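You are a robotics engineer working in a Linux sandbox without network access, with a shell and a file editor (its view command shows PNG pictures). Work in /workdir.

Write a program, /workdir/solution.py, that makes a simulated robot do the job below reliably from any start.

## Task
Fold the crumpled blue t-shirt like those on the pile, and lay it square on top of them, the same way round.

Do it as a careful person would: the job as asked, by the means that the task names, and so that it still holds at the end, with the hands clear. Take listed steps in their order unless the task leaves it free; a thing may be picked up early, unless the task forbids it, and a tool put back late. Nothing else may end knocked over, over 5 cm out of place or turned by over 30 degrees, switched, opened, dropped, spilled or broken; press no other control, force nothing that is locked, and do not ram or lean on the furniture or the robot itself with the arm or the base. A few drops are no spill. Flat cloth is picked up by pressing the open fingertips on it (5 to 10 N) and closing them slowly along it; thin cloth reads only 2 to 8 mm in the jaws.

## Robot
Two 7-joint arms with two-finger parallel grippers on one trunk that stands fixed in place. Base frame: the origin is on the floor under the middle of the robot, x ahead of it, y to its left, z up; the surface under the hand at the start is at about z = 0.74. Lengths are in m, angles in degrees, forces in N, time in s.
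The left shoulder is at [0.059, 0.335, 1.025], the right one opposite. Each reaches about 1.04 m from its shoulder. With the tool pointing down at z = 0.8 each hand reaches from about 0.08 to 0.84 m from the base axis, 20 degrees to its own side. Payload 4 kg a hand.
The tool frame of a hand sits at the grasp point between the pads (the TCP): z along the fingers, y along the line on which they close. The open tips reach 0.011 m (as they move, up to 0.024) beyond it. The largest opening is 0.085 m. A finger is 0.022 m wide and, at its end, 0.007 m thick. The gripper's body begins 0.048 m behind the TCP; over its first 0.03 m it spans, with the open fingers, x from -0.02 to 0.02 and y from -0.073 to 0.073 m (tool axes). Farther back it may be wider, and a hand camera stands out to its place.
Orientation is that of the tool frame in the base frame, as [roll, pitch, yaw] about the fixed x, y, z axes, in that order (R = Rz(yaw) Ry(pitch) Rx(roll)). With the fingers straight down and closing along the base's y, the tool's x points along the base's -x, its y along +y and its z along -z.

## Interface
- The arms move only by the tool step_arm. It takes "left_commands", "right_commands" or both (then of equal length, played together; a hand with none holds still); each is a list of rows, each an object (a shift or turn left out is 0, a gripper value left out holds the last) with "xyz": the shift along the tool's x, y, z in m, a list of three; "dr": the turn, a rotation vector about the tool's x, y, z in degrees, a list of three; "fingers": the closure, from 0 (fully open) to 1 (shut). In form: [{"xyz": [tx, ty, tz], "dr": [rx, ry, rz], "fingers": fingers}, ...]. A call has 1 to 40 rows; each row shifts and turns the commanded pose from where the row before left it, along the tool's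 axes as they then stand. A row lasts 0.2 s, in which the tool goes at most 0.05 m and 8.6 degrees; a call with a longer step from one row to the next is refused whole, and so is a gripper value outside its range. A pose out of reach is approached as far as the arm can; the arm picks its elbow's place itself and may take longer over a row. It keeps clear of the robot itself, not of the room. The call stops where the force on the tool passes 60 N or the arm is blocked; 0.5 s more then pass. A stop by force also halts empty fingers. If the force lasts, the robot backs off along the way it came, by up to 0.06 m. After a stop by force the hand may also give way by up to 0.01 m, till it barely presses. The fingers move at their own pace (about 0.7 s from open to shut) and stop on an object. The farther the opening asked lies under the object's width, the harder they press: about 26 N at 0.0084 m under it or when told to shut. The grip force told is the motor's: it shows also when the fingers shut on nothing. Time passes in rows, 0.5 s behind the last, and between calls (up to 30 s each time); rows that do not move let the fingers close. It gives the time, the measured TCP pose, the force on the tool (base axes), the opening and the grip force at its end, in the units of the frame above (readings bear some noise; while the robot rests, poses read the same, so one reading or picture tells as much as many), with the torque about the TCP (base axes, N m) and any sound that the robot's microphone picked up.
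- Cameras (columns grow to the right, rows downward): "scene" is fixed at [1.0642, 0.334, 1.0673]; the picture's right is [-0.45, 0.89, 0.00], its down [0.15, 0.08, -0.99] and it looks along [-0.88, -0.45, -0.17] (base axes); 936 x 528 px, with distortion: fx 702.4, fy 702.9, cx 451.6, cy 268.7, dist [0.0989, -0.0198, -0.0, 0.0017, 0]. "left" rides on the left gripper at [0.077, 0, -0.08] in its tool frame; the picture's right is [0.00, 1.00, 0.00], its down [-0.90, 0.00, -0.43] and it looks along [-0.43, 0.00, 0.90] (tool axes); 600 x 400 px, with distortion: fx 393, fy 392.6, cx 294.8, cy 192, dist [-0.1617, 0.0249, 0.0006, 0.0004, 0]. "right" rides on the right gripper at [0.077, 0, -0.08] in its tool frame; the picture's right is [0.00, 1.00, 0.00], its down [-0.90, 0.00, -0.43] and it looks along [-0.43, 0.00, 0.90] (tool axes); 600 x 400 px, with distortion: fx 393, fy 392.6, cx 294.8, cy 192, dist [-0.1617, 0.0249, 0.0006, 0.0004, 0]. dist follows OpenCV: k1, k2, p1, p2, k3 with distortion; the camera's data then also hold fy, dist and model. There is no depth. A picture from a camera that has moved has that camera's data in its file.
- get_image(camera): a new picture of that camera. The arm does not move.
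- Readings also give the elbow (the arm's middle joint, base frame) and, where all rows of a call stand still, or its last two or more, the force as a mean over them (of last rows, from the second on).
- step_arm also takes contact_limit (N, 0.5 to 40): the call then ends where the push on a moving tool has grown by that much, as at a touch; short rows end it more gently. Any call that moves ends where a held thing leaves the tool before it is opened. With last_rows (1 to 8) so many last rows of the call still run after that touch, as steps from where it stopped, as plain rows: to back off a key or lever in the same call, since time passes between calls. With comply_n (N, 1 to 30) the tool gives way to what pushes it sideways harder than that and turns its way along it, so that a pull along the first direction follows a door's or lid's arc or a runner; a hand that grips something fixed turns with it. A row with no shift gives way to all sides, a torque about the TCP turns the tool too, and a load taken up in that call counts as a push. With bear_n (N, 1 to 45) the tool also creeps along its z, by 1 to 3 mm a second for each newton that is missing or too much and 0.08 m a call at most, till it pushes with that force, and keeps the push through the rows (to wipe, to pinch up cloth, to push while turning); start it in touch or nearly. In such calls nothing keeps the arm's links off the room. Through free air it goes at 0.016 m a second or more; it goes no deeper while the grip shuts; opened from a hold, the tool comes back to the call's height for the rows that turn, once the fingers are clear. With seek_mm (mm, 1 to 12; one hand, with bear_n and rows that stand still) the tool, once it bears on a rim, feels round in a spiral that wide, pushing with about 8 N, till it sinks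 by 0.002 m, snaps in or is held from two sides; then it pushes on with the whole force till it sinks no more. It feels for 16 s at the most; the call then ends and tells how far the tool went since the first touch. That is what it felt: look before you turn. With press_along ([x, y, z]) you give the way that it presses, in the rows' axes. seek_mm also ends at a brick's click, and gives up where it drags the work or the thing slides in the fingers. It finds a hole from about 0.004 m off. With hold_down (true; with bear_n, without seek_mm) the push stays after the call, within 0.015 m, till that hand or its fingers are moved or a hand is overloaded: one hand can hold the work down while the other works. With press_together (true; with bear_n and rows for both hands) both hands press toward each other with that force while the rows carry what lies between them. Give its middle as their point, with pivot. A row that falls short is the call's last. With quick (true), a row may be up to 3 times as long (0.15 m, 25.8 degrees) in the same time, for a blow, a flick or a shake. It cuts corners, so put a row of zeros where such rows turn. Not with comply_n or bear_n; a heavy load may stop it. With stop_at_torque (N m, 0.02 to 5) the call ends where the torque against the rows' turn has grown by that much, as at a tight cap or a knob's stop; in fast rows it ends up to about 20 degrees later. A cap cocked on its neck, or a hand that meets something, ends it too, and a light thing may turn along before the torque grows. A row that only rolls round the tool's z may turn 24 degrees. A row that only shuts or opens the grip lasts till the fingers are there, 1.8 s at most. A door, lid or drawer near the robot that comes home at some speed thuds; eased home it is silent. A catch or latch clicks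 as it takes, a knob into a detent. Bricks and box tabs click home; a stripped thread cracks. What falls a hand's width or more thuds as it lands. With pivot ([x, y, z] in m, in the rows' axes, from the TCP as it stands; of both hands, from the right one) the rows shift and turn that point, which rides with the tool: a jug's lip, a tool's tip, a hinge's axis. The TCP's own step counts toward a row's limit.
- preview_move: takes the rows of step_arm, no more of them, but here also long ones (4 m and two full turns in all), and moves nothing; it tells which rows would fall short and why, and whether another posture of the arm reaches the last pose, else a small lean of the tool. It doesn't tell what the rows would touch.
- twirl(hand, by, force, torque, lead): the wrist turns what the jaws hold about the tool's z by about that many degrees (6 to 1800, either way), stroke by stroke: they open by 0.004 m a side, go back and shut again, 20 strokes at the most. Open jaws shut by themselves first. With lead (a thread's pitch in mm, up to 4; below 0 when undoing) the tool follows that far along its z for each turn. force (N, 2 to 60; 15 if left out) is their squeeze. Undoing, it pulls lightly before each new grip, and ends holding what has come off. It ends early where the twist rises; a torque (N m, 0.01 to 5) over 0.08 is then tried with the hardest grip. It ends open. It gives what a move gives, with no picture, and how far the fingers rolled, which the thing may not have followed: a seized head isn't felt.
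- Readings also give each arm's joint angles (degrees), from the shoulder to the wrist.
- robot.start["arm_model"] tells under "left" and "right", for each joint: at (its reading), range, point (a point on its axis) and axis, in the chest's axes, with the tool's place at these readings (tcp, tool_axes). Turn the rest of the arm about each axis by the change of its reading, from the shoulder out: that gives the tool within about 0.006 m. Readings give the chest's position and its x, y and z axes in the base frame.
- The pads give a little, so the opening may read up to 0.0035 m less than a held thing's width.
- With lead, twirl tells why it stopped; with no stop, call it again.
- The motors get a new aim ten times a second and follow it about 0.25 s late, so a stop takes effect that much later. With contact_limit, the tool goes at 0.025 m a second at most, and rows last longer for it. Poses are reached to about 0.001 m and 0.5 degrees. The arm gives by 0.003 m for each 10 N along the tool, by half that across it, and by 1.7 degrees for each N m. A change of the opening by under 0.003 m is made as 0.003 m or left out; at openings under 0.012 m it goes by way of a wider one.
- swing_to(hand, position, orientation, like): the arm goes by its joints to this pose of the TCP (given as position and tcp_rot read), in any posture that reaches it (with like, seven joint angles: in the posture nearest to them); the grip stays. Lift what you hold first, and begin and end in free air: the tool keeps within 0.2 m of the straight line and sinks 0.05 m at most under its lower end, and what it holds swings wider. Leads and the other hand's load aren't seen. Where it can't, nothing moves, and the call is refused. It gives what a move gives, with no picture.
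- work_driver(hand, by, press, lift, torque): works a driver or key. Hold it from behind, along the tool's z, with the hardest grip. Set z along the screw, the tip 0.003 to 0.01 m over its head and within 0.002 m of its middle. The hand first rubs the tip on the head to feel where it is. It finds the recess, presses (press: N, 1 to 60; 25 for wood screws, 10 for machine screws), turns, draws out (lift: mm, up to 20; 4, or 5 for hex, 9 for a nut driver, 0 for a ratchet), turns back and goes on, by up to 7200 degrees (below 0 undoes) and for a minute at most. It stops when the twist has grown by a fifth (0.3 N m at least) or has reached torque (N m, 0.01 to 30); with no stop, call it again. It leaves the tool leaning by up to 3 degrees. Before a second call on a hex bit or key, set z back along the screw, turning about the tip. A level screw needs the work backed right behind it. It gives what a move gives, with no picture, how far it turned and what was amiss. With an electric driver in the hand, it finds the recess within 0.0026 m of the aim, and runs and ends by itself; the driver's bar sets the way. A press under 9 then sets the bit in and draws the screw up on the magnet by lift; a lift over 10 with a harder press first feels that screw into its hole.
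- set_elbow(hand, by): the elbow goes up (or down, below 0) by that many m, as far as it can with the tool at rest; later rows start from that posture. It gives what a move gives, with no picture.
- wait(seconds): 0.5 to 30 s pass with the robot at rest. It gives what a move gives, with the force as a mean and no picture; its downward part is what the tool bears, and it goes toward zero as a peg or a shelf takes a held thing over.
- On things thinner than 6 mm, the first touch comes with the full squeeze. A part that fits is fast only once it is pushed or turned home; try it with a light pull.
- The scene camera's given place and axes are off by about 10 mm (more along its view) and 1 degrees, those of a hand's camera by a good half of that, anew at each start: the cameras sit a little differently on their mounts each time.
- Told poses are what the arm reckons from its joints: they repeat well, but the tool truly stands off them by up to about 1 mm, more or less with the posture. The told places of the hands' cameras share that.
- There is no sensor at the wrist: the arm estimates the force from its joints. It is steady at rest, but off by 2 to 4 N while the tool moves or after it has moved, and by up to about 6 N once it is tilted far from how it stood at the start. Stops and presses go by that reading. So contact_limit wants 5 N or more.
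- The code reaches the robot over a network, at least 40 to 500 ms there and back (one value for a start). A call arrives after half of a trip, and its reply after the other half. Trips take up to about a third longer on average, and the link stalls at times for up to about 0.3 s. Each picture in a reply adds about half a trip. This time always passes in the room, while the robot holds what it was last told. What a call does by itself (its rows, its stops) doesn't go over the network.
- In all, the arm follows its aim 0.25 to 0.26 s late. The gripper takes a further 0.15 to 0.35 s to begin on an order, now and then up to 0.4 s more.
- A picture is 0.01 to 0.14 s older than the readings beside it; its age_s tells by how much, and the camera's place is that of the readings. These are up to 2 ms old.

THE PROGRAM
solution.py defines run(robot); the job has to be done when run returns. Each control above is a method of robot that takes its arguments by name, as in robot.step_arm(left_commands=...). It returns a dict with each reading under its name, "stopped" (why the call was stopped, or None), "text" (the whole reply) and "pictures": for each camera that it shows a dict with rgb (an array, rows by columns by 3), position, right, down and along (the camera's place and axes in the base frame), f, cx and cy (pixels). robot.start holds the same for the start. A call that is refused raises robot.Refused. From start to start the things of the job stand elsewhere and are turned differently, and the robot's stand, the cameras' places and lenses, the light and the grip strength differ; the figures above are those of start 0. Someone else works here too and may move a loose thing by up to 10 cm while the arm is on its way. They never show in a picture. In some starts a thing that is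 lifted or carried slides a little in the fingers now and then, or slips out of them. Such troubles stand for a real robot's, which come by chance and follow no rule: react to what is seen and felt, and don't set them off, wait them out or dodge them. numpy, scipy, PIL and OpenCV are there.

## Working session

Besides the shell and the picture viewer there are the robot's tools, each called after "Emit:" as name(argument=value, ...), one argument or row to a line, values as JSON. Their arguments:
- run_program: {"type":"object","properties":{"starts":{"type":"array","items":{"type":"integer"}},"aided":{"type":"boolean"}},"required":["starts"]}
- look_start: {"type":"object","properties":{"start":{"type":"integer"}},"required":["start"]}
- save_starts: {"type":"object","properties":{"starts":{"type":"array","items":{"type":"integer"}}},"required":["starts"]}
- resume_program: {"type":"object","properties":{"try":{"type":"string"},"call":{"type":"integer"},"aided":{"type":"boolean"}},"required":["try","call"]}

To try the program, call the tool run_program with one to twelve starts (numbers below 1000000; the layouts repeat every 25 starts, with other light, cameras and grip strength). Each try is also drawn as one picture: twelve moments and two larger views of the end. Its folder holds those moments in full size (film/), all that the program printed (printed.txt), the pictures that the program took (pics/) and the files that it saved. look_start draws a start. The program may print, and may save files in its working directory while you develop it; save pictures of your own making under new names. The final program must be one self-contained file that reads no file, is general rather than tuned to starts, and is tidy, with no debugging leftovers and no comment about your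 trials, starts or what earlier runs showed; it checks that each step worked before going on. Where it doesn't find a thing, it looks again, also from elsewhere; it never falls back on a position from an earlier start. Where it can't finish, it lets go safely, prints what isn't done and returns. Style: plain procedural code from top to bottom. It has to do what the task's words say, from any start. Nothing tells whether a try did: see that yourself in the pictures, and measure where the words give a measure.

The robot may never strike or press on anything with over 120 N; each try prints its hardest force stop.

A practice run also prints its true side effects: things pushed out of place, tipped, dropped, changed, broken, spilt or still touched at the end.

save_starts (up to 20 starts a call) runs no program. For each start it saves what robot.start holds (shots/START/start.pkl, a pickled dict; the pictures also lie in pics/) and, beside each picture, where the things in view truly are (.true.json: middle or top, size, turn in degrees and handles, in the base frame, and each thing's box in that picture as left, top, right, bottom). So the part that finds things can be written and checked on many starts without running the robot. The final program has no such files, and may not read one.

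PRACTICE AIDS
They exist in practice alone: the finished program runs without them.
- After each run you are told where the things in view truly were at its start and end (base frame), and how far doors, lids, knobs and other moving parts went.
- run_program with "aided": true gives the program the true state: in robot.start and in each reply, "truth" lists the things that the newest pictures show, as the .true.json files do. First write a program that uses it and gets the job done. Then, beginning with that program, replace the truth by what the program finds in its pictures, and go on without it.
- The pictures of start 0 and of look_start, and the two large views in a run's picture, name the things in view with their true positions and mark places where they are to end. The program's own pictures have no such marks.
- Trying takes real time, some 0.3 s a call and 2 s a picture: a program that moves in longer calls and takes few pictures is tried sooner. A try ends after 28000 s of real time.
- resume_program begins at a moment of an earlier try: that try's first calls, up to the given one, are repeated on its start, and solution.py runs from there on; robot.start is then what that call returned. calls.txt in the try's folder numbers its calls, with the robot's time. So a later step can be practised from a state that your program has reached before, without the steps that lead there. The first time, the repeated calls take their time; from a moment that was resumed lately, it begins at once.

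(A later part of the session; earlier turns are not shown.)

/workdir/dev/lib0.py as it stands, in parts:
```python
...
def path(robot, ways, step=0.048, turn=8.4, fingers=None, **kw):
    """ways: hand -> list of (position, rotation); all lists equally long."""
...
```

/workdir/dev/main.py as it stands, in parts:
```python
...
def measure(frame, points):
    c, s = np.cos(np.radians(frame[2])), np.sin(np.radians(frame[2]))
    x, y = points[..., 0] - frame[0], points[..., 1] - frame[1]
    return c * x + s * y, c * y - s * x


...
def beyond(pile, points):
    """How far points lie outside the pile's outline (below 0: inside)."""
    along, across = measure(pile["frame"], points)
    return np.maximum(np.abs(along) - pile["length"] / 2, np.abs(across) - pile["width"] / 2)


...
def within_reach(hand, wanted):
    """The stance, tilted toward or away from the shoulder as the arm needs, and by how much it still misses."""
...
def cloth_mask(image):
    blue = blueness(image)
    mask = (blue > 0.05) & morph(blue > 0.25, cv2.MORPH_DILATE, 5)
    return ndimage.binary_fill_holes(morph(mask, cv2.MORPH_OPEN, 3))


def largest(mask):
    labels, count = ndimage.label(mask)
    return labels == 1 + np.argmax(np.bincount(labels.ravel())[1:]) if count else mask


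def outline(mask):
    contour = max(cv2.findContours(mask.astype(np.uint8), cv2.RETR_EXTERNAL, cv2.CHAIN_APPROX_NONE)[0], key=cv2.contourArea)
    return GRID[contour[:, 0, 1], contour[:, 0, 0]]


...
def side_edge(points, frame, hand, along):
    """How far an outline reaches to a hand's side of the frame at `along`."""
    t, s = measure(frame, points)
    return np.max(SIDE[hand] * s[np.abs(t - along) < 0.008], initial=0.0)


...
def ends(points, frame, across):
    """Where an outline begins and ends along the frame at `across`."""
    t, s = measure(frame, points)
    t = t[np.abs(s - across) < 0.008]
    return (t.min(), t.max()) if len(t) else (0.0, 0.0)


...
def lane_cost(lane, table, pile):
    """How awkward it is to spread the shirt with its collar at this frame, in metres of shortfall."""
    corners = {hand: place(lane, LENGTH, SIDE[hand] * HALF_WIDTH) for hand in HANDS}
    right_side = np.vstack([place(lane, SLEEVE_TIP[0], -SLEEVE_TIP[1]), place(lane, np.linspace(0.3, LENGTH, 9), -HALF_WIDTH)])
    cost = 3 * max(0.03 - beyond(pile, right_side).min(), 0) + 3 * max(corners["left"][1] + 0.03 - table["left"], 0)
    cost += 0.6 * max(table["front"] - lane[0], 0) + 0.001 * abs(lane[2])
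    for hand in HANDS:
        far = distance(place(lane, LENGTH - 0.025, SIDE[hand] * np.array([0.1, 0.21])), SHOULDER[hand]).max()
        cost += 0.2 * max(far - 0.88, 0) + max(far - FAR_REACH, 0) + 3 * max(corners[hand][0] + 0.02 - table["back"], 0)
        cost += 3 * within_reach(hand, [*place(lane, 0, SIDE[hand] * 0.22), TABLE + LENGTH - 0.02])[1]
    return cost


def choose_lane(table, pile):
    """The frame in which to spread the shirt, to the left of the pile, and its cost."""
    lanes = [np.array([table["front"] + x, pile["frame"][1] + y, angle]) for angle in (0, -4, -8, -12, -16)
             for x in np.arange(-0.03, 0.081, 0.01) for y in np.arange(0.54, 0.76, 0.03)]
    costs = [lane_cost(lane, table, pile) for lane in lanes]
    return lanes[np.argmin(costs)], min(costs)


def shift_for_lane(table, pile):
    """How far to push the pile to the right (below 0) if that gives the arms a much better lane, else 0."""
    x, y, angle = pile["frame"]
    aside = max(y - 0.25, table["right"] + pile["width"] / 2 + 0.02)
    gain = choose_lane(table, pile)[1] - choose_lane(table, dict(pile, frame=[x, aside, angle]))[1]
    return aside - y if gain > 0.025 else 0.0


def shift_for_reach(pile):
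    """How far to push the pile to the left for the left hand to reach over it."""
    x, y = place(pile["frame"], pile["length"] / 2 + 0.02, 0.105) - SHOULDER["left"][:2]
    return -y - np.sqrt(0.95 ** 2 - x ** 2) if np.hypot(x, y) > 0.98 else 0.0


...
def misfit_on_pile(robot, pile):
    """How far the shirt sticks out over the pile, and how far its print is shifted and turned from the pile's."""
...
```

View /workdir/dev/m.png

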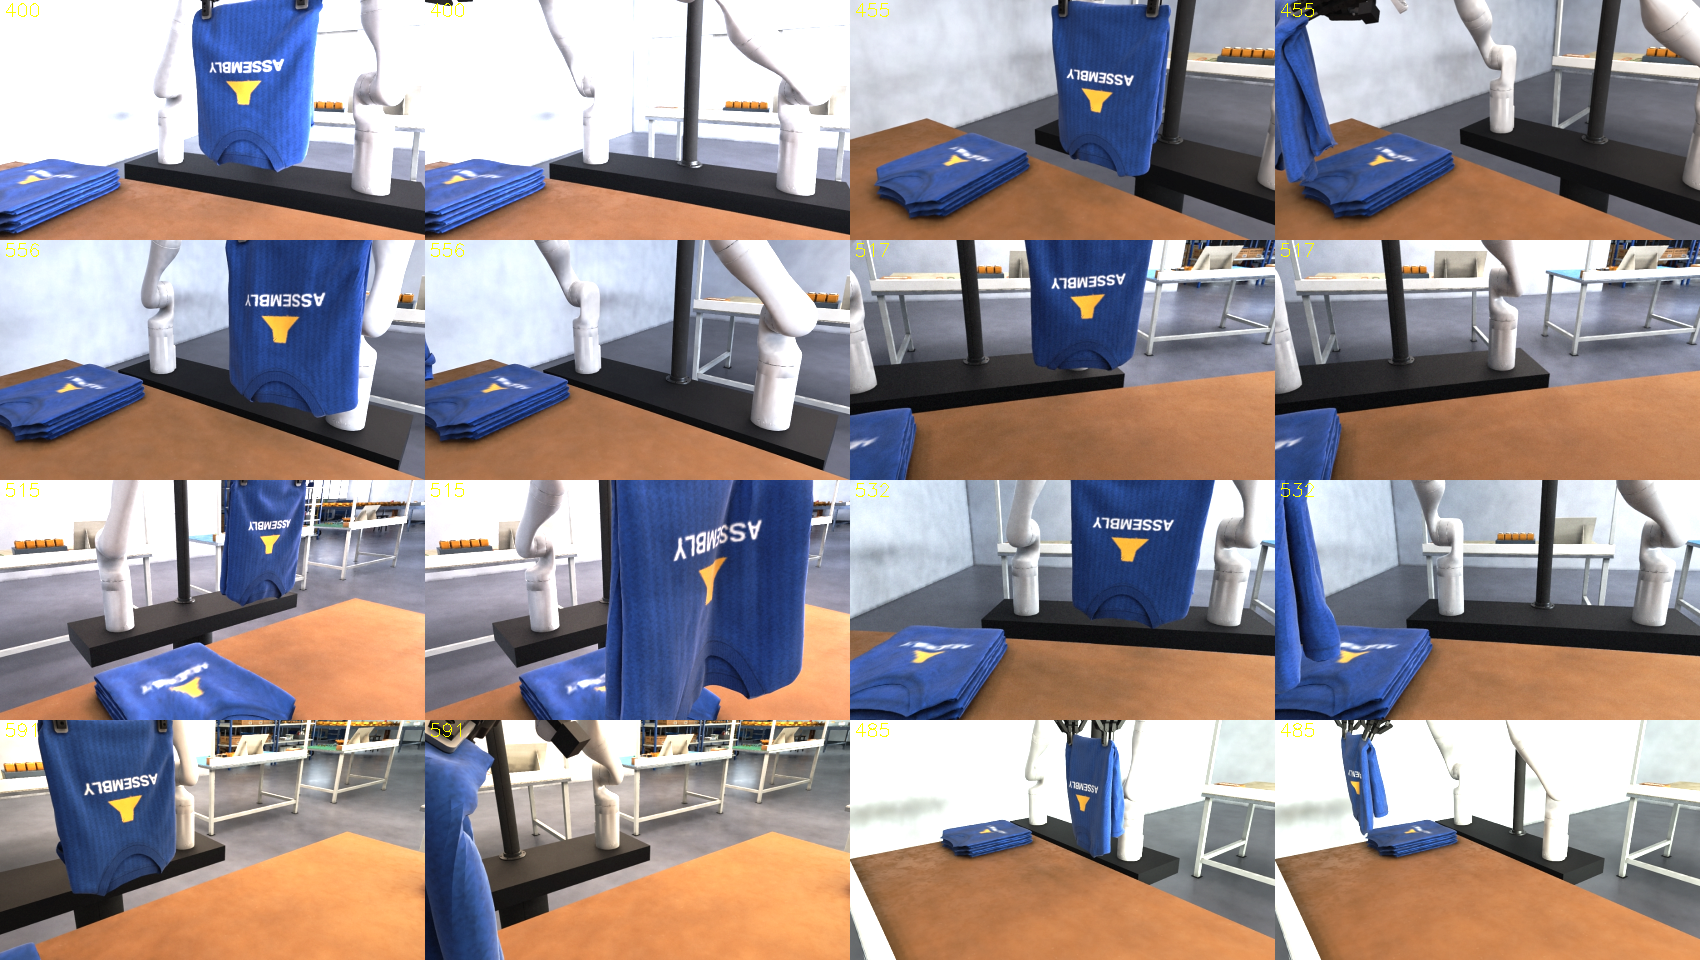

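```bash
cd /workdir; sed -n 1,40p dev/t_rec.py; cat runs/024_start400/pics/115_right.json | head -c 900; cat dev/mk.sh; grep -n "slab\|0.372\|0.286" dev/mock2.py | head
```

```text
import sys,glob,re,cv2,numpy as np
sys.path.insert(0,'dev'); import main as M
for d in sorted(glob.glob('runs/%s_*'%sys.argv[1])):
    log=open(d+'/log.txt').read()
    m=re.search(r'< survey \(\{front: ([\d.]+).*?frame: (\[.*?\])',log)
    if not m: continue
    table={'front':float(m[1])}; pf=eval(m[2])
    for f in sorted(glob.glob(d+'/o_*spread_shirt.png')):
        n=int(f.split('o_')[1][:3]); t=re.search(r'view %d spread_shirt (\[\[.*\]\]) (\[.*?\]) ([\d.]+)'%n,log)
        im=cv2.imread(f)[:,:,::-1].astype(np.float32); neck=np.array(eval(t[2]))
        lab,k=M.ndimage.label(M.cloth_mask(im)); 
        ys=[(M.GRID[lab==i].mean(0)[1],i) for i in range(1,k+1) if (lab==i).sum()>3000]
        mask=lab==max(ys)[1]; P=M.outline(mask)
        c=M.find_collar(P); h=M.hem_frame(P)
        print(d[-3:],n,'open',t[3],'logo',int(M.find_logo(im,mask).sum()),'collar',None if c is None else (round(float(M.distance(M.place(c,0.022,0),neck)),3),int(c[2])),'hem',None if h is None else (np.round(h,2).tolist(),round(M.unflatness(P,h,table),3)))
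{"position": [0.5313, -0.4426, 1.4651], "right": [0.0008, -1.0, -0.0005], "down": [-1.0, -0.0009, -0.0077], "along": [0.0077, 0.0006, -1.0], "f": 393.0, "cx": 294.8, "cy": 192.0, "fy": 392.6, "dist": [-0.1617, 0.0249, 0.0006, 0.0004, 0], "model": "radial", "age_s": 0.018}#!/bin/bash
cd /workdir; cat dev/main.py dev/wrap2.py dev/var.py > solution.py
```

```bash
cd /workdir; cat > dev/final.py <<'E'
# final.py run [starts]: outline of the shirt on the pile, relative to the pile's measured frame
import sys,glob,re,cv2,json,numpy as np
sys.path.insert(0,'dev'); import main as M
np.set_printoptions(precision=3,suppress=True,linewidth=200)
for d in sorted(glob.glob('runs/%s_*'%sys.argv[1])):
    log=open(d+'/log.txt').read()
    if '< misfit_on_pile' not in log: continue
    head=log[:log.rindex('< misfit_on_pile')]
    m=re.findall(r'< pile_outline \{frame: (\[.*?\]), length: ([\d.]+), width: ([\d.]+), top: ([\d.]+)',head)[-1]
    fr=np.array(eval(m[0])); L,W,top=map(float,m[1:])
    im=cv2.imread(sorted(glob.glob(d+'/o_*misfit_on_pile.png'))[-1])[:,:,::-1].astype(np.float32)
    pile=dict(frame=fr,length=L,width=W)
    mask=M.largest(M.cloth_mask(im)&(M.beyond(pile,M.GRID)<0.2)); P=M.outline(mask)
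    t,s=M.measure(fr,P); st=np.linspace(-0.16,0.12,8)
    tr=re.findall(r"truth \[\('works ', (\[.*?\]), None, None, (\[\[.*?\]\]), ([\d.]+), (\[.*?\])",head)[-1]
    c=np.array(eval(tr[1])); nk=np.array(eval(tr[3]))
    print(d[-3:],'L',np.array([M.side_edge(P,fr,'left',a) for a in st]),'R',np.array([M.side_edge(P,fr,'right',a) for a in st]))
    print('    near',np.array([M.ends(P,fr,a)[0] for a in (0.11,0.05,0,-0.05,-0.11)]),'far %.3f'%t.max(),'| true corners',np.round(np.array(M.measure(fr,c)).T,3).tolist(),'neck',np.array(M.measure(fr,nk)),'top',tr[2], re.findall(r'< misfit_on_pile (.*)',log)[-1])
E
python3 dev/final.py 024
```

```text
400 L [0.142 0.137 0.137 0.14  0.143 0.14  0.138 0.137] R [0.142 0.143 0.142 0.144 0.149 0.154 0.159 0.159]
    near [-0.191 -0.192 -0.189 -0.186 -0.183] far 0.174 | true corners [[0.14, -0.141], [0.143, 0.118], [-0.174, 0.142], [-0.176, -0.132]] neck [ 0.154 -0.008] top 0.836 (0.021, 0.012, 1.268)
455 L [0.135 0.138 0.138 0.139 0.139 0.142 0.14  0.139] R [0.143 0.141 0.144 0.148 0.149 0.151 0.148 0.146]
    near [-0.177 -0.183 -0.185 -0.187 -0.187] far 0.191 | true corners [[0.151, -0.143], [0.167, 0.125], [-0.169, 0.132], [-0.177, -0.14]] neck [0.174 0.003] top 0.841 (0.014, 0.012, 0.653)
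485 L [0.141 0.146 0.152 0.158 0.162 0.16  0.152 0.142] R [0.151 0.154 0.152 0.152 0.156 0.158 0.156 0.156]
    near [-0.179 -0.185 -0.187 -0.189 -0.187] far 0.197 | true corners [[0.163, 0.128], [-0.173, 0.134], [-0.174, -0.138], [0.149, -0.148]] neck [ 0.185 -0.022] top 0.842 (0.025, 0.013, 1.344)
515 L [0.142 0.139 0.14  0.141 0.142 0.139 0.138 0.135] R [0.141 0.141 0.144 0.149 0.154 0.159 0.162 0.163]
    near [-0.194 -0.193 -0.19  -0.187 -0.182] far 0.173 | true corners [[0.145, 0.117], [-0.187, 0.139], [-0.178, -0.132], [0.131, -0.162]] neck [ 0.153 -0.017] top 0.841 (0.026, 0.013, 1.566)
517 L [0.144 0.145 0.142 0.141 0.14  0.141 0.143 0.138] R [0.143 0.14  0.14  0.139 0.14  0.143 0.144 0.141]
    near [-0.177 -0.184 -0.191 -0.198 -0.197] far 0.172 | true corners [[0.133, -0.134], [0.139, 0.127], [-0.167, 0.138], [-0.194, -0.137]] neck [ 0.149 -0.013] top 0.842 (0.021, 0.013, 0.171)
532 L [0.144 0.141 0.141 0.144 0.148 0.145 0.139 0.138] R [0.148 0.152 0.155 0.159 0.162 0.162 0.163 0.157]
    near [-0.176 -0.183 -0.186 -0.19  -0.184] far 0.194 | true corners [[0.158, -0.152], [0.161, 0.125], [-0.168, 0.133], [-0.168, -0.142]] neck [ 0.177 -0.016] top 0.846 (0.024, 0.016, 1.900)
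556 L [0.13  0.134 0.139 0.141 0.144 0.149 0.147 0.146] R [0.144 0.138 0.141 0.14  0.138 0.145 0.143 0.14 ]
    near [-0.184 -0.187 -0.188 -0.189 -0.184] far 0.171 | true corners [[0.139, -0.137], [0.124, 0.145], [-0.18, 0.122], [-0.166, -0.14]] neck [0.151 0.011] top 0.842 (0.012, 0.013, 5.153)
591 L [0.138 0.14  0.145 0.15  0.153 0.154 0.143 0.136] R [0.145 0.15  0.149 0.148 0.149 0.15  0.151 0.15 ]
    near [-0.186 -0.19  -0.189 -0.189 -0.188] far 0.173 | true corners [[0.134, -0.149], [0.133, 0.132], [-0.176, 0.137], [-0.18, -0.137]] neck [ 0.15 -0.  ] top 0.842 (0.018, 0.021, 0.850)
```

```bash
cd /workdir; for s in 400 455 485 515 517 532 556 591; do echo "== $s"; grep -A7 "> lay_on_pile" runs/024_start$s/log.txt | grep "#" | sed -e 's/ q\[[^]]*\]//g' -e 's/dt=[^l]*l p/l p/' -e 's/real=[0-9]* //' | cut -c1-190; done
```

```text
== 400
   #79 step_ t=235.6 dt=4.8 l p[0.646, 0.175, 0.748][88, 0, 0] F[1, -1, 1] w0.0685 r p[0.637, -0.036, 0.749][-92, 0, 0] F[0, 1, 0] w0.0685 
   #80 step_ t=239.8 dt=4.2 l p[0.647, 0.174, 0.749][88, 0, 0] F[-2, -1, 11] w0.0109 r p[0.636, -0.033, 0.749][-92, 0, 0] F[-2, 1, 11] w0.0099 
   #81 step_ t=243.6 dt=3.8 l p[0.385, 0.182, 1.185][88, 0, 0] F[0, 0, 0] w0.0083 r p[0.379, -0.025, 1.185][-93, 2, 2] F[0, 0, 0] w0.0067 
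   #82 step_ t=248.7 dt=5.1 l p[0.723, -0.335, 1.193][91, 46, -46] F[0, -2, 0] w0.0083 r p[0.728, -0.541, 1.195][-89, 28, -9] F[0, 2, 0] w0.0067 
   #83 step_ t=254.2 dt=5.5 l p[0.38, -0.34, 0.817][91, 4, -8] F[4, -1, 6] w0.0090 r p[0.381, -0.547, 0.815][-89, 1, 0] F[5, 0, 5] w0.0077 
   #84 step_ t=257.5 dt=3.3 l p[0.378, -0.34, 0.873][91, 3, -7] F[0, -1, 0] w0.0346 r p[0.38, -0.548, 0.873][-89, 0, 0] F[0, 0, 0] w0.0346 
== 455
   #87 step_ t=237.3 dt=5.1 l p[0.662, 0.105, 0.75][91, 0, 0] F[2, 0, 1] w0.0683 r p[0.661, -0.111, 0.749][-89, 0, 0] F[0, -1, 0] w0.0683 
   #88 step_ t=241.1 dt=3.8 l p[0.662, 0.102, 0.749][91, 0, 0] F[-4, -1, 10] w0.0082 r p[0.662, -0.109, 0.749][-89, 0, 0] F[0, 0, 11] w0.0070 
   #89 step_ t=245.3 dt=4.2 l p[0.399, 0.098, 1.184][91, 1, -1] F[0, 0, 0] w0.0066 r p[0.405, -0.115, 1.185][-89, 0, 0] F[0, 0, -1] w0.0066 
   #90 step_ t=250.7 dt=5.4 l p[0.767, -0.273, 1.193][92, 48, -42] F[-1, -4, -3] w0.0066 r p[0.776, -0.483, 1.193][-88, 32, -7] F[0, 0, 0] w0.0066 
   #91 step_ t=256.1 dt=5.4 l p[0.425, -0.289, 0.815][92, 2, -3] F[3, 1, 5] w0.0070 r p[0.434, -0.498, 0.815][-88, 1, 0] F[6, 0, 9] w0.0070 
   #92 step_ t=260.6 dt=4.5 l p[0.423, -0.29, 0.87][92, 2, -3] F[0, 0, 1] w0.0335 r p[0.433, -0.498, 0.871][-88, 1, 0] F[1, 0, 0] w0.0339 
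== 485
   #96 step_ t=298.7 dt=6.5 l p[0.581, 0.372, 0.75][76, 0, 0] F[-1, 0, 2] w0.0680 r p[0.527, 0.156, 0.749][-104, 0, 0] F[-1, 1, 0] w0.0684 
   #97 step_ t=305.8 dt=7.1 l p[0.582, 0.373, 0.75][76, 0, 0] F[-1, 0, 10] w0.0072 r p[0.526, 0.162, 0.749][-104, 0, 0] F[-3, 1, 12] w0.0095 
   #98 step_ t=309.5 dt=3.7 l p[0.327, 0.436, 1.186][76, 0, 0] F[0, 0, 0] w0.0065 r p[0.275, 0.222, 1.183][-104, 5, 13] F[-2, 0, -1] w0.0079 
   #99 step_ t=315.4 dt=5.9 l p[0.625, -0.092, 1.192][90, 24, -18] F[1, 0, 0] w0.0059 r p[0.625, -0.31, 1.193][-90, 11, 1] F[0, -1, -1] w0.0076 
   #100 step_ t=321.3 dt=5.9 l p[0.28, -0.095, 0.815][90, 0, 0] F[1, 1, 4] w0.0068 r p[0.282, -0.312, 0.814][-90, -5, -1] F[2, 0, 6] w0.0088 
   #101 step_ t=324.7 dt=3.4 l p[0.28, -0.094, 0.873][90, 0, 0] F[0, 1, 0] w0.0344 r p[0.281, -0.313, 0.873][-90, -5, -1] F[-1, 0, -1] w0.0344 
== 515
   #87 step_ t=264.9 dt=5.6 l p[0.651, 0.119, 0.75][90, 0, 0] F[-1, -1, 0] w0.0683 r p[0.651, -0.095, 0.749][-90, 0, 0] F[1, 1, 0] w0.0680 
   #88 step_ t=268.7 dt=3.8 l p[0.65, 0.118, 0.751][90, 0, 0] F[-5, -2, 12] w0.0083 r p[0.65, -0.092, 0.75][-90, 0, 0] F[-4, 1, 12] w0.0068 
   #89 step_ t=272.3 dt=3.6 l p[0.389, 0.12, 1.184][90, 0, 0] F[-1, -1, 0] w0.0071 r p[0.389, -0.091, 1.184][-90, 1, 0] F[0, 1, -2] w0.0065 
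   #90 step_ t=277.2 dt=4.9 l p[0.788, -0.279, 1.196][91, 51, -44] F[-1, -3, -4] w0.0071 r p[0.796, -0.485, 1.191][-89, 35, -7] F[-2, 2, -1] w0.0065 
   #91 step_ t=283.0 dt=5.8 l p[0.432, -0.286, 0.816][92, 3, -4] F[1, -2, 4] w0.0077 r p[0.434, -0.495, 0.816][-89, 1, 0] F[4, 1, 5] w0.0068 
   #92 step_ t=286.6 dt=3.6 l p[0.43, -0.286, 0.871][92, 2, -3] F[-1, -1, -1] w0.0343 r p[0.432, -0.494, 0.874][-89, 0, 0] F[0, 1, 0] w0.0343 
== 517
   #91 step_ t=305.3 dt=6.8 l p[0.6, 0.314, 0.75][82, 0, 0] F[0, 2, 0] w0.0684 r p[0.57, 0.102, 0.747][-97, 0, 0] F[3, 0, 0] w0.0684 
   #92 step_ t=310.1 dt=4.8 l p[0.598, 0.315, 0.75][83, 0, 0] F[-4, 1, 12] w0.0092 r p[0.57, 0.106, 0.749][-97, 0, 1] F[-2, 0, 12] w0.0096 
   #93 step_ t=314.1 dt=4.0 l p[0.339, 0.348, 1.184][82, 0, 0] F[-1, 0, 0] w0.0076 r p[0.315, 0.14, 1.181][-98, 4, 6] F[1, -2, 0] w0.0080 
   #94 step_ t=321.2 dt=7.1 l p[0.692, -0.18, 1.189][91, 34, -28] F[-1, 0, -1] w0.0076 r p[0.697, -0.391, 1.189][-89, 20, -2] F[1, 0, 0] w0.0080 
   #95 step_ t=327.6 dt=6.4 l p[0.33, -0.188, 0.813][91, 1, 0] F[4, 0, 4] w0.0076 r p[0.333, -0.398, 0.814][-89, 1, 0] F[4, 0, 7] w0.0088 
   #96 step_ t=331.6 dt=4.0 l p[0.328, -0.188, 0.87][91, 0, 0] F[0, 1, 0] w0.0344 r p[0.332, -0.398, 0.871][-89, 0, 0] F[1, -2, -1] w0.0344 
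== 532
   #90 step_ t=260.7 dt=5.5 l p[0.641, 0.117, 0.749][88, 0, 0] F[1, 0, 1] w0.0680 r p[0.632, -0.105, 0.75][-92, 0, 0] F[-1, -1, 0] w0.0684 
   #91 step_ t=267.6 dt=6.9 l p[0.643, 0.115, 0.749][88, 0, 0] F[-3, 0, 12] w0.0072 r p[0.634, -0.103, 0.75][-92, 0, 1] F[-2, 1, 12] w0.0076 
   #92 step_ t=271.3 dt=3.7 l p[0.381, 0.122, 1.185][88, 0, 0] F[1, -1, 0] w0.0068 r p[0.373, -0.095, 1.185][-92, 0, 0] F[-1, 0, 0] w0.0072 
   #93 step_ t=276.3 dt=5.0 l p[0.738, -0.325, 1.191][92, 47, -46] F[-1, 0, -4] w0.0064 r p[0.744, -0.542, 1.191][-88, 29, -9] F[0, 1, 0] w0.0068 
   #94 step_ t=282.0 dt=5.7 l p[0.378, -0.341, 0.816][92, 4, -7] F[3, 0, 6] w0.0068 r p[0.385, -0.555, 0.813][-88, 1, 0] F[2, 0, 7] w0.0076 
   #95 step_ t=285.5 dt=3.5 l p[0.376, -0.34, 0.871][92, 4, -7] F[1, 0, 0] w0.0336 r p[0.384, -0.555, 0.87][-88, 0, 0] F[-1, -1, 0] w0.0344 
== 556
   #82 step_ t=220.8 dt=4.6 l p[0.566, 0.319, 0.749][84, 0, 0] F[0, 0, 1] w0.0684 r p[0.548, 0.114, 0.749][-96, 0, 0] F[0, -1, 0] w0.0684 
   #83 step_ t=224.5 dt=3.7 l p[0.565, 0.319, 0.749][85, 0, 0] F[-5, -1, 12] w0.0079 r p[0.549, 0.118, 0.75][-96, 1, 1] F[1, 2, 12] w0.0094 
   #84 step_ t=228.1 dt=3.6 l p[0.307, 0.343, 1.189][84, 0, 0] F[0, 0, -1] w0.0076 r p[0.29, 0.145, 1.186][-96, 3, 6] F[1, 0, -2] w0.0076 
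   #85 step_ t=234.2 dt=6.1 l p[0.644, -0.235, 1.196][91, 32, -31] F[0, -2, 2] w0.0076 r p[0.646, -0.436, 1.193][-89, 14, -2] F[1, -1, 0] w0.0076 
   #86 step_ t=239.8 dt=5.6 l p[0.281, -0.246, 0.817][91, 1, 0] F[2, 0, 2] w0.0079 r p[0.281, -0.443, 0.817][-89, 0, 0] F[2, 0, 2] w0.0076 
   #87 step_ t=243.1 dt=3.3 l p[0.279, -0.246, 0.873][91, 1, 0] F[-1, 0, -1] w0.0338 r p[0.281, -0.444, 0.876][-89, -1, 1] F[1, 0, -1] w0.0335 
== 591
   #104 step_ t=297.8 dt=4.8 l p[0.647, 0.091, 0.75][96, 0, 0] F[0, 0, 0] w0.0683 r p[0.669, -0.123, 0.751][-84, 0, 0] F[0, 0, 1] w0.0680 
   #105 step_ t=302.3 dt=4.5 l p[0.647, 0.09, 0.75][96, 0, 0] F[-5, 1, 13] w0.0084 r p[0.67, -0.122, 0.75][-84, 0, 0] F[-2, 0, 12] w0.0084 
   #106 step_ t=306.6 dt=4.3 l p[0.386, 0.067, 1.182][96, 1, -1] F[-1, 0, -1] w0.0076 r p[0.41, -0.145, 1.185][-84, 0, 0] F[0, 0, 0] w0.0076 
   #107 step_ t=311.1 dt=4.5 l p[0.788, -0.274, 1.193][91, 51, -43] F[1, 0, -5] w0.0076 r p[0.794, -0.486, 1.189][-89, 34, -7] F[-2, 1, 0] w0.0073 
   #108 step_ t=316.6 dt=5.5 l p[0.428, -0.285, 0.818][92, 3, -3] F[2, 0, 4] w0.0076 r p[0.434, -0.498, 0.816][-88, 1, 0] F[5, 0, 7] w0.0081 
   #109 step_ t=319.8 dt=3.2 l p[0.427, -0.284, 0.872][92, 2, -3] F[0, 1, -1] w0.0343 r p[0.432, -0.498, 0.873][-88, 0, 0] F[0, 0, -1] w0.0343 
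```

```bash
cd /workdir; cp dev/main.py dev/main_024.py; cat > dev/t_lane.py <<'E'
import sys,numpy as np
sys.path.insert(0,'dev'); import main as M
L={0:(.3,-.44),1:(.25,-.19),2:(.25,-.39),5:(.35,-.54),6:(.2,-.34),7:(.3,-.64),9:(.2,-.44),10:(.2,.06),12:(.2,-.54),13:(.3,-.54),14:(.25,-.09),15:(.35,-.69),16:(.35,-.29),17:(.25,-.29),18:(.25,-.59),19:(.35,-.64),20:(.2,-.74)}
for k,(xf,y) in L.items():
    table=dict(front=xf,back=min(xf+0.765,1.036),right=y-0.41,left=y+0.986)
    pile=dict(frame=np.array([xf+0.236,y,0.9]),length=0.354,width=0.275,top=0.792)
    a,ca=M.choose_lane(table,pile); p2=dict(pile,frame=pile['frame']+[0,-0.25,0]); b,cb=M.choose_lane(table,p2)
    s=M.shift_for_lane(table,pile)
    print(k,(xf,y),np.round(a,2),round(ca,3),'| shifted',np.round(b,2),round(cb,3),'shift',round(s,2),'reach',round(M.shift_for_reach(dict(pile,frame=pile['frame']+[0,s,0])),2))
E
sed -i 's/corners\["left"\]\[1\] + 0.03 - table\["left"\]/corners["left"][1] + 0.09 - table["left"]/' dev/main.py; python3 dev/t_lane.py
```

```text
0 (0.3, -0.44) [ 0.3  0.1 -4. ] 0.024 | shifted [0.3 0.  0. ] 0.02 shift 0.0 reach 0.0
1 (0.25, -0.19) [  0.25   0.38 -16.  ] 0.023 | shifted [ 0.25  0.13 -8.  ] 0.008 shift 0.0 reach 0.0
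2 (0.25, -0.39) [ 0.25  0.15 -8.  ] 0.008 | shifted [ 0.25 -0.01  0.  ] 0.001 shift 0.0 reach 0.0
5 (0.35, -0.54) [0.32 0.   0.  ] 0.057 | shifted [ 0.32 -0.04  0.  ] 0.063 shift 0.0 reach 0.15
6 (0.2, -0.34) [ 0.2   0.26 -8.  ] 0.008 | shifted [0.24 0.01 0.  ] 0.0 shift 0.0 reach 0.0
7 (0.3, -0.64) [0.3  0.02 0.  ] 0.021 | shifted [ 0.27 -0.14  0.  ] 0.035 shift 0.0 reach 0.2
9 (0.2, -0.44) [ 0.2   0.25 -8.  ] 0.008 | shifted [0.24 0.   0.  ] 0.0 shift 0.0 reach 0.0
10 (0.2, 0.06) [  0.17   0.6  -16.  ] 0.1 | shifted [  0.2    0.38 -16.  ] 0.016 shift -0.25 reach 0.0
12 (0.2, -0.54) [0.24 0.   0.  ] 0.0 | shifted [ 0.26 -0.04  0.  ] 0.005 shift 0.0 reach 0.0
13 (0.3, -0.54) [0.3 0.  0. ] 0.02 | shifted [ 0.3  -0.04  0.  ] 0.021 shift 0.0 reach 0.1
14 (0.25, -0.09) [  0.23   0.48 -16.  ] 0.041 | shifted [ 0.25  0.2  -8.  ] 0.012 shift -0.25 reach 0.0
15 (0.35, -0.69) [ 0.32 -0.03  0.  ] 0.06 | shifted [ 0.32 -0.19  0.  ] 0.123 shift 0.0 reach 0.3
16 (0.35, -0.29) [ 0.32  0.25 -4.  ] 0.139 | shifted [0.32 0.   0.  ] 0.057 shift -0.25 reach 0.15
17 (0.25, -0.29) [ 0.25  0.25 -8.  ] 0.016 | shifted [0.25 0.   0.  ] 0.001 shift 0.0 reach 0.0
18 (0.25, -0.59) [0.25 0.01 0.  ] 0.001 | shifted [ 0.27 -0.09  0.  ] 0.011 shift 0.0 reach 0.1
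19 (0.35, -0.64) [ 0.32 -0.01  0.  ] 0.057 | shifted [ 0.32 -0.14  0.  ] 0.099 shift 0.0 reach 0.25
20 (0.2, -0.74) [ 0.25 -0.2   0.  ] 0.026 | shifted [ 0.2  -0.27  0.  ] 0.015 shift 0.0 reach 0.21
```

```bash
cd /workdir; sed -i 's/+ 0.001 \* abs(lane\[2\])/+ (lane[2] \/ 90) ** 2/' dev/main.py; python3 dev/t_lane.py; python3 - <<'E'
import sys,numpy as np
sys.path.insert(0,'dev'); import main as M
xf,y=.2,-.74
table=dict(front=xf,back=min(xf+0.765,1.036),right=y-0.41,left=y+0.986)
pile=dict(frame=np.array([xf+0.236,y,0.9]),length=0.354,width=0.275,top=0.792)
np.set_printoptions(precision=3,suppress=True,linewidth=200)
print(np.array([[M.lane_cost(np.array([x,yy,0]),table,pile) for yy in np.arange(-0.2,0.02,0.03)] for x in np.arange(0.2,0.29,0.01)]))
E
```

```text
0 (0.3, -0.44) [ 0.3  0.1 -4. ] 0.022 | shifted [0.3 0.  0. ] 0.02 shift 0.0 reach 0.0
1 (0.25, -0.19) [  0.25   0.38 -12.  ] 0.034 | shifted [ 0.26  0.1  -4.  ] 0.007 shift -0.25 reach 0.0
2 (0.25, -0.39) [ 0.25  0.15 -4.  ] 0.008 | shifted [ 0.25 -0.01  0.  ] 0.001 shift 0.0 reach 0.0
5 (0.35, -0.54) [0.32 0.   0.  ] 0.057 | shifted [ 0.32 -0.04  0.  ] 0.063 shift 0.0 reach 0.15
6 (0.2, -0.34) [ 0.2   0.26 -8.  ] 0.008 | shifted [0.24 0.01 0.  ] 0.0 shift 0.0 reach 0.0
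7 (0.3, -0.64) [0.3  0.02 0.  ] 0.021 | shifted [ 0.27 -0.14  0.  ] 0.035 shift 0.0 reach 0.2
9 (0.2, -0.44) [ 0.2   0.25 -8.  ] 0.008 | shifted [0.24 0.   0.  ] 0.0 shift 0.0 reach 0.0
10 (0.2, 0.06) [  0.17   0.6  -16.  ] 0.115 | shifted [ 0.2   0.35 -8.  ] 0.017 shift -0.25 reach 0.0
12 (0.2, -0.54) [0.24 0.   0.  ] 0.0 | shifted [ 0.26 -0.04  0.  ] 0.005 shift 0.0 reach 0.0
13 (0.3, -0.54) [0.3 0.  0. ] 0.02 | shifted [ 0.3  -0.04  0.  ] 0.021 shift 0.0 reach 0.1
14 (0.25, -0.09) [  0.23   0.48 -16.  ] 0.057 | shifted [ 0.25  0.2  -4.  ] 0.012 shift -0.25 reach 0.0
15 (0.35, -0.69) [ 0.32 -0.03  0.  ] 0.06 | shifted [ 0.32 -0.19  0.  ] 0.123 shift 0.0 reach 0.3
16 (0.35, -0.29) [ 0.32  0.25 -4.  ] 0.137 | shifted [0.32 0.   0.  ] 0.057 shift -0.25 reach 0.15
17 (0.25, -0.29) [ 0.25  0.25 -8.  ] 0.016 | shifted [0.25 0.   0.  ] 0.001 shift 0.0 reach 0.0
18 (0.25, -0.59) [0.25 0.01 0.  ] 0.001 | shifted [ 0.27 -0.09  0.  ] 0.011 shift 0.0 reach 0.1
19 (0.35, -0.64) [ 0.32 -0.01  0.  ] 0.057 | shifted [ 0.32 -0.14  0.  ] 0.099 shift 0.0 reach 0.25
20 (0.2, -0.74) [ 0.25 -0.2   0.  ] 0.026 | shifted [ 0.2  -0.27  0.  ] 0.015 shift 0.0 reach 0.21
[[0.243 0.302 0.336 0.347 0.333 0.375 0.469 0.57 ]
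 [0.207 0.265 0.299 0.299 0.285 0.327 0.382 0.484]
 [0.16  0.219 0.253 0.253 0.237 0.279 0.305 0.406]
 [0.113 0.172 0.206 0.205 0.19  0.239 0.256 0.32 ]
 [0.066 0.124 0.158 0.157 0.142 0.191 0.206 0.27 ]
 [0.026 0.075 0.109 0.109 0.093 0.142 0.182 0.271]
 [0.037 0.032 0.05  0.059 0.044 0.096 0.185 0.275]
 [0.107 0.092 0.077 0.071 0.07  0.159 0.249 0.339]
 [0.179 0.163 0.149 0.136 0.134 0.223 0.313 0.403]]
```

```bash
cd /workdir; python3 - <<'E'
import sys,numpy as np
sys.path.insert(0,'dev'); import main as M
np.set_printoptions(precision=3,suppress=True,linewidth=200)
for z in (1.405,1.435,1.46):
    print(z)
    print(np.array([[M.within_reach('left',[x,y,z])[1] for y in np.arange(-0.0,0.62,0.05)] for x in np.arange(0.2,0.29,0.02)]))
E
grep -A4 "lay_out t=108" runs/024_start487/log.txt | cut -c1-300;  grep -A4 "lay_out t=112" runs/024_start532/log.txt | cut -c1-300
```

```text
1.405
[[0.    0.    0.    0.    0.026 0.079 0.111 0.115 0.095 0.05  0.    0.    0.   ]
 [0.    0.    0.    0.    0.    0.05  0.079 0.083 0.063 0.021 0.    0.    0.   ]
 [0.    0.    0.    0.    0.    0.017 0.046 0.05  0.033 0.    0.    0.    0.   ]
 [0.    0.    0.    0.    0.    0.    0.012 0.016 0.    0.    0.    0.    0.   ]
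 [0.    0.    0.    0.    0.    0.    0.    0.    0.    0.    0.    0.    0.   ]]
1.435
[[0.    0.    0.    0.    0.058 0.117 0.154 0.16  0.135 0.085 0.017 0.    0.   ]
 [0.    0.    0.    0.    0.03  0.085 0.117 0.122 0.099 0.053 0.    0.    0.   ]
 [0.    0.    0.    0.    0.    0.049 0.081 0.085 0.067 0.021 0.    0.    0.   ]
 [0.    0.    0.    0.    0.    0.013 0.044 0.048 0.026 0.    0.    0.    0.   ]
 [0.    0.    0.    0.    0.    0.    0.003 0.008 0.    0.    0.    0.    0.   ]]
1.46
[[0.    0.    0.    0.012 0.092 0.178 0.256 0.27  0.211 0.127 0.046 0.    0.   ]
 [0.    0.    0.    0.    0.061 0.127 0.178 0.186 0.149 0.087 0.017 0.    0.   ]
 [0.    0.    0.    0.    0.026 0.082 0.12  0.127 0.102 0.051 0.    0.    0.   ]
 [0.    0.    0.    0.    0.    0.042 0.076 0.081 0.057 0.012 0.    0.    0.   ]
 [0.    0.    0.    0.    0.    0.002 0.031 0.036 0.017 0.    0.    0.    0.   ]]
> lay_out t=108 call 34 0.640 0.665 0.472
   #35 step_ t=114.0 dt=5.6 real=76 l p[0.244, 0.201, 1.408][0, 31, -23] F[0, -1, 1] w0.0036 q[3, -22, 0, 58, -21, 109, -17] r p[0.245, -0.2, 1.406][0, 31, 23] F[0, -1, 0] w0.0048 q[-19, -23, -2, 59, -34, 114, -6] 
   #36 step_ t=116.5 dt=2.5 real=24 l p[0.242, 0.23, 1.409][0, 32, -19] F[0, -3, 0] w0.0036 q[3, -23, 1, 57, -18, 111, -13] r p[0.241, -0.227, 1.409][0, 32, 19] F[0, 4, 0] w0.0048 q[-14, -23, 0, 57, -28, 115, -4] ["stopped in row 2 (right hand): the force on the tool changed by as much as was asked;
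   #37 step_ t=122.3 dt=5.8 real=66 l p[0.904, 0.223, 0.759][0, 26, -3] F[0, -1, 2] w0.0036 q[4, 74, -9, 31, 11, 48, -10] r p[0.907, -0.219, 0.76][0, 26, 4] F[0, 1, -2] w0.0045 q[1, 76, -25, 30, 29, 50, -16] 
   #38 step_ t=125.3 dt=3.0 real=17 l p[0.904, 0.225, 0.818][0, 26, -3] F[0, 0, 1] w0.0336 q[4, 70, -10, 28, 10, 55, -10] r p[0.906, -0.222, 0.819][0, 26, 4] F[0, 0, -2] w0.0345 q[2, 72, -26, 27, 28, 56, -15] 
> lay_out t=112 call 34 0.640 0.665 0.472
   #35 step_ t=117.2 dt=5.4 real=64 l p[0.304, 0.175, 1.402][0, 30, -18] F[-2, 0, -1] w0.0044 q[-3, -15, -13, 54, -16, 106, -19] r p[0.305, -0.2, 1.402][0, 31, 17] F[0, 0, -2] w0.0032 q[1, -15, -7, 54, -13, 106, -17] 
   #36 step_ t=119.7 dt=2.5 real=26 l p[0.302, 0.205, 1.407][-1, 32, -18] F[-1, -3, -1] w0.0044 q[-2, -16, -6, 55, -16, 106, -14] r p[0.303, -0.228, 1.408][0, 33, 16] F[1, 5, -2] w0.0032 q[1, -18, -2, 56, -13, 106, -12] ["stopped in row 2 (left hand): the force on the tool changed by as much as was 
   #37 step_ t=125.4 dt=5.7 real=68 l p[0.963, 0.201, 0.752][0, 38, -6] F[-3, -3, 0] w0.0044 q[4, 78, -14, 32, 19, 32, -16] r p[0.965, -0.219, 0.753][0, 38, 5] F[0, 2, 0] w0.0032 q[4, 77, -8, 32, 10, 32, -11] 
   #38 step_ t=128.4 dt=3.0 real=20 l p[0.963, 0.204, 0.815][0, 38, -6] F[-1, -1, 0] w0.0344 q[4, 72, -14, 32, 18, 36, -15] r p[0.965, -0.222, 0.817][-1, 38, 5] F[0, 0, 0] w0.0340 q[4, 72, -8, 31, 10, 38, -10] 
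```

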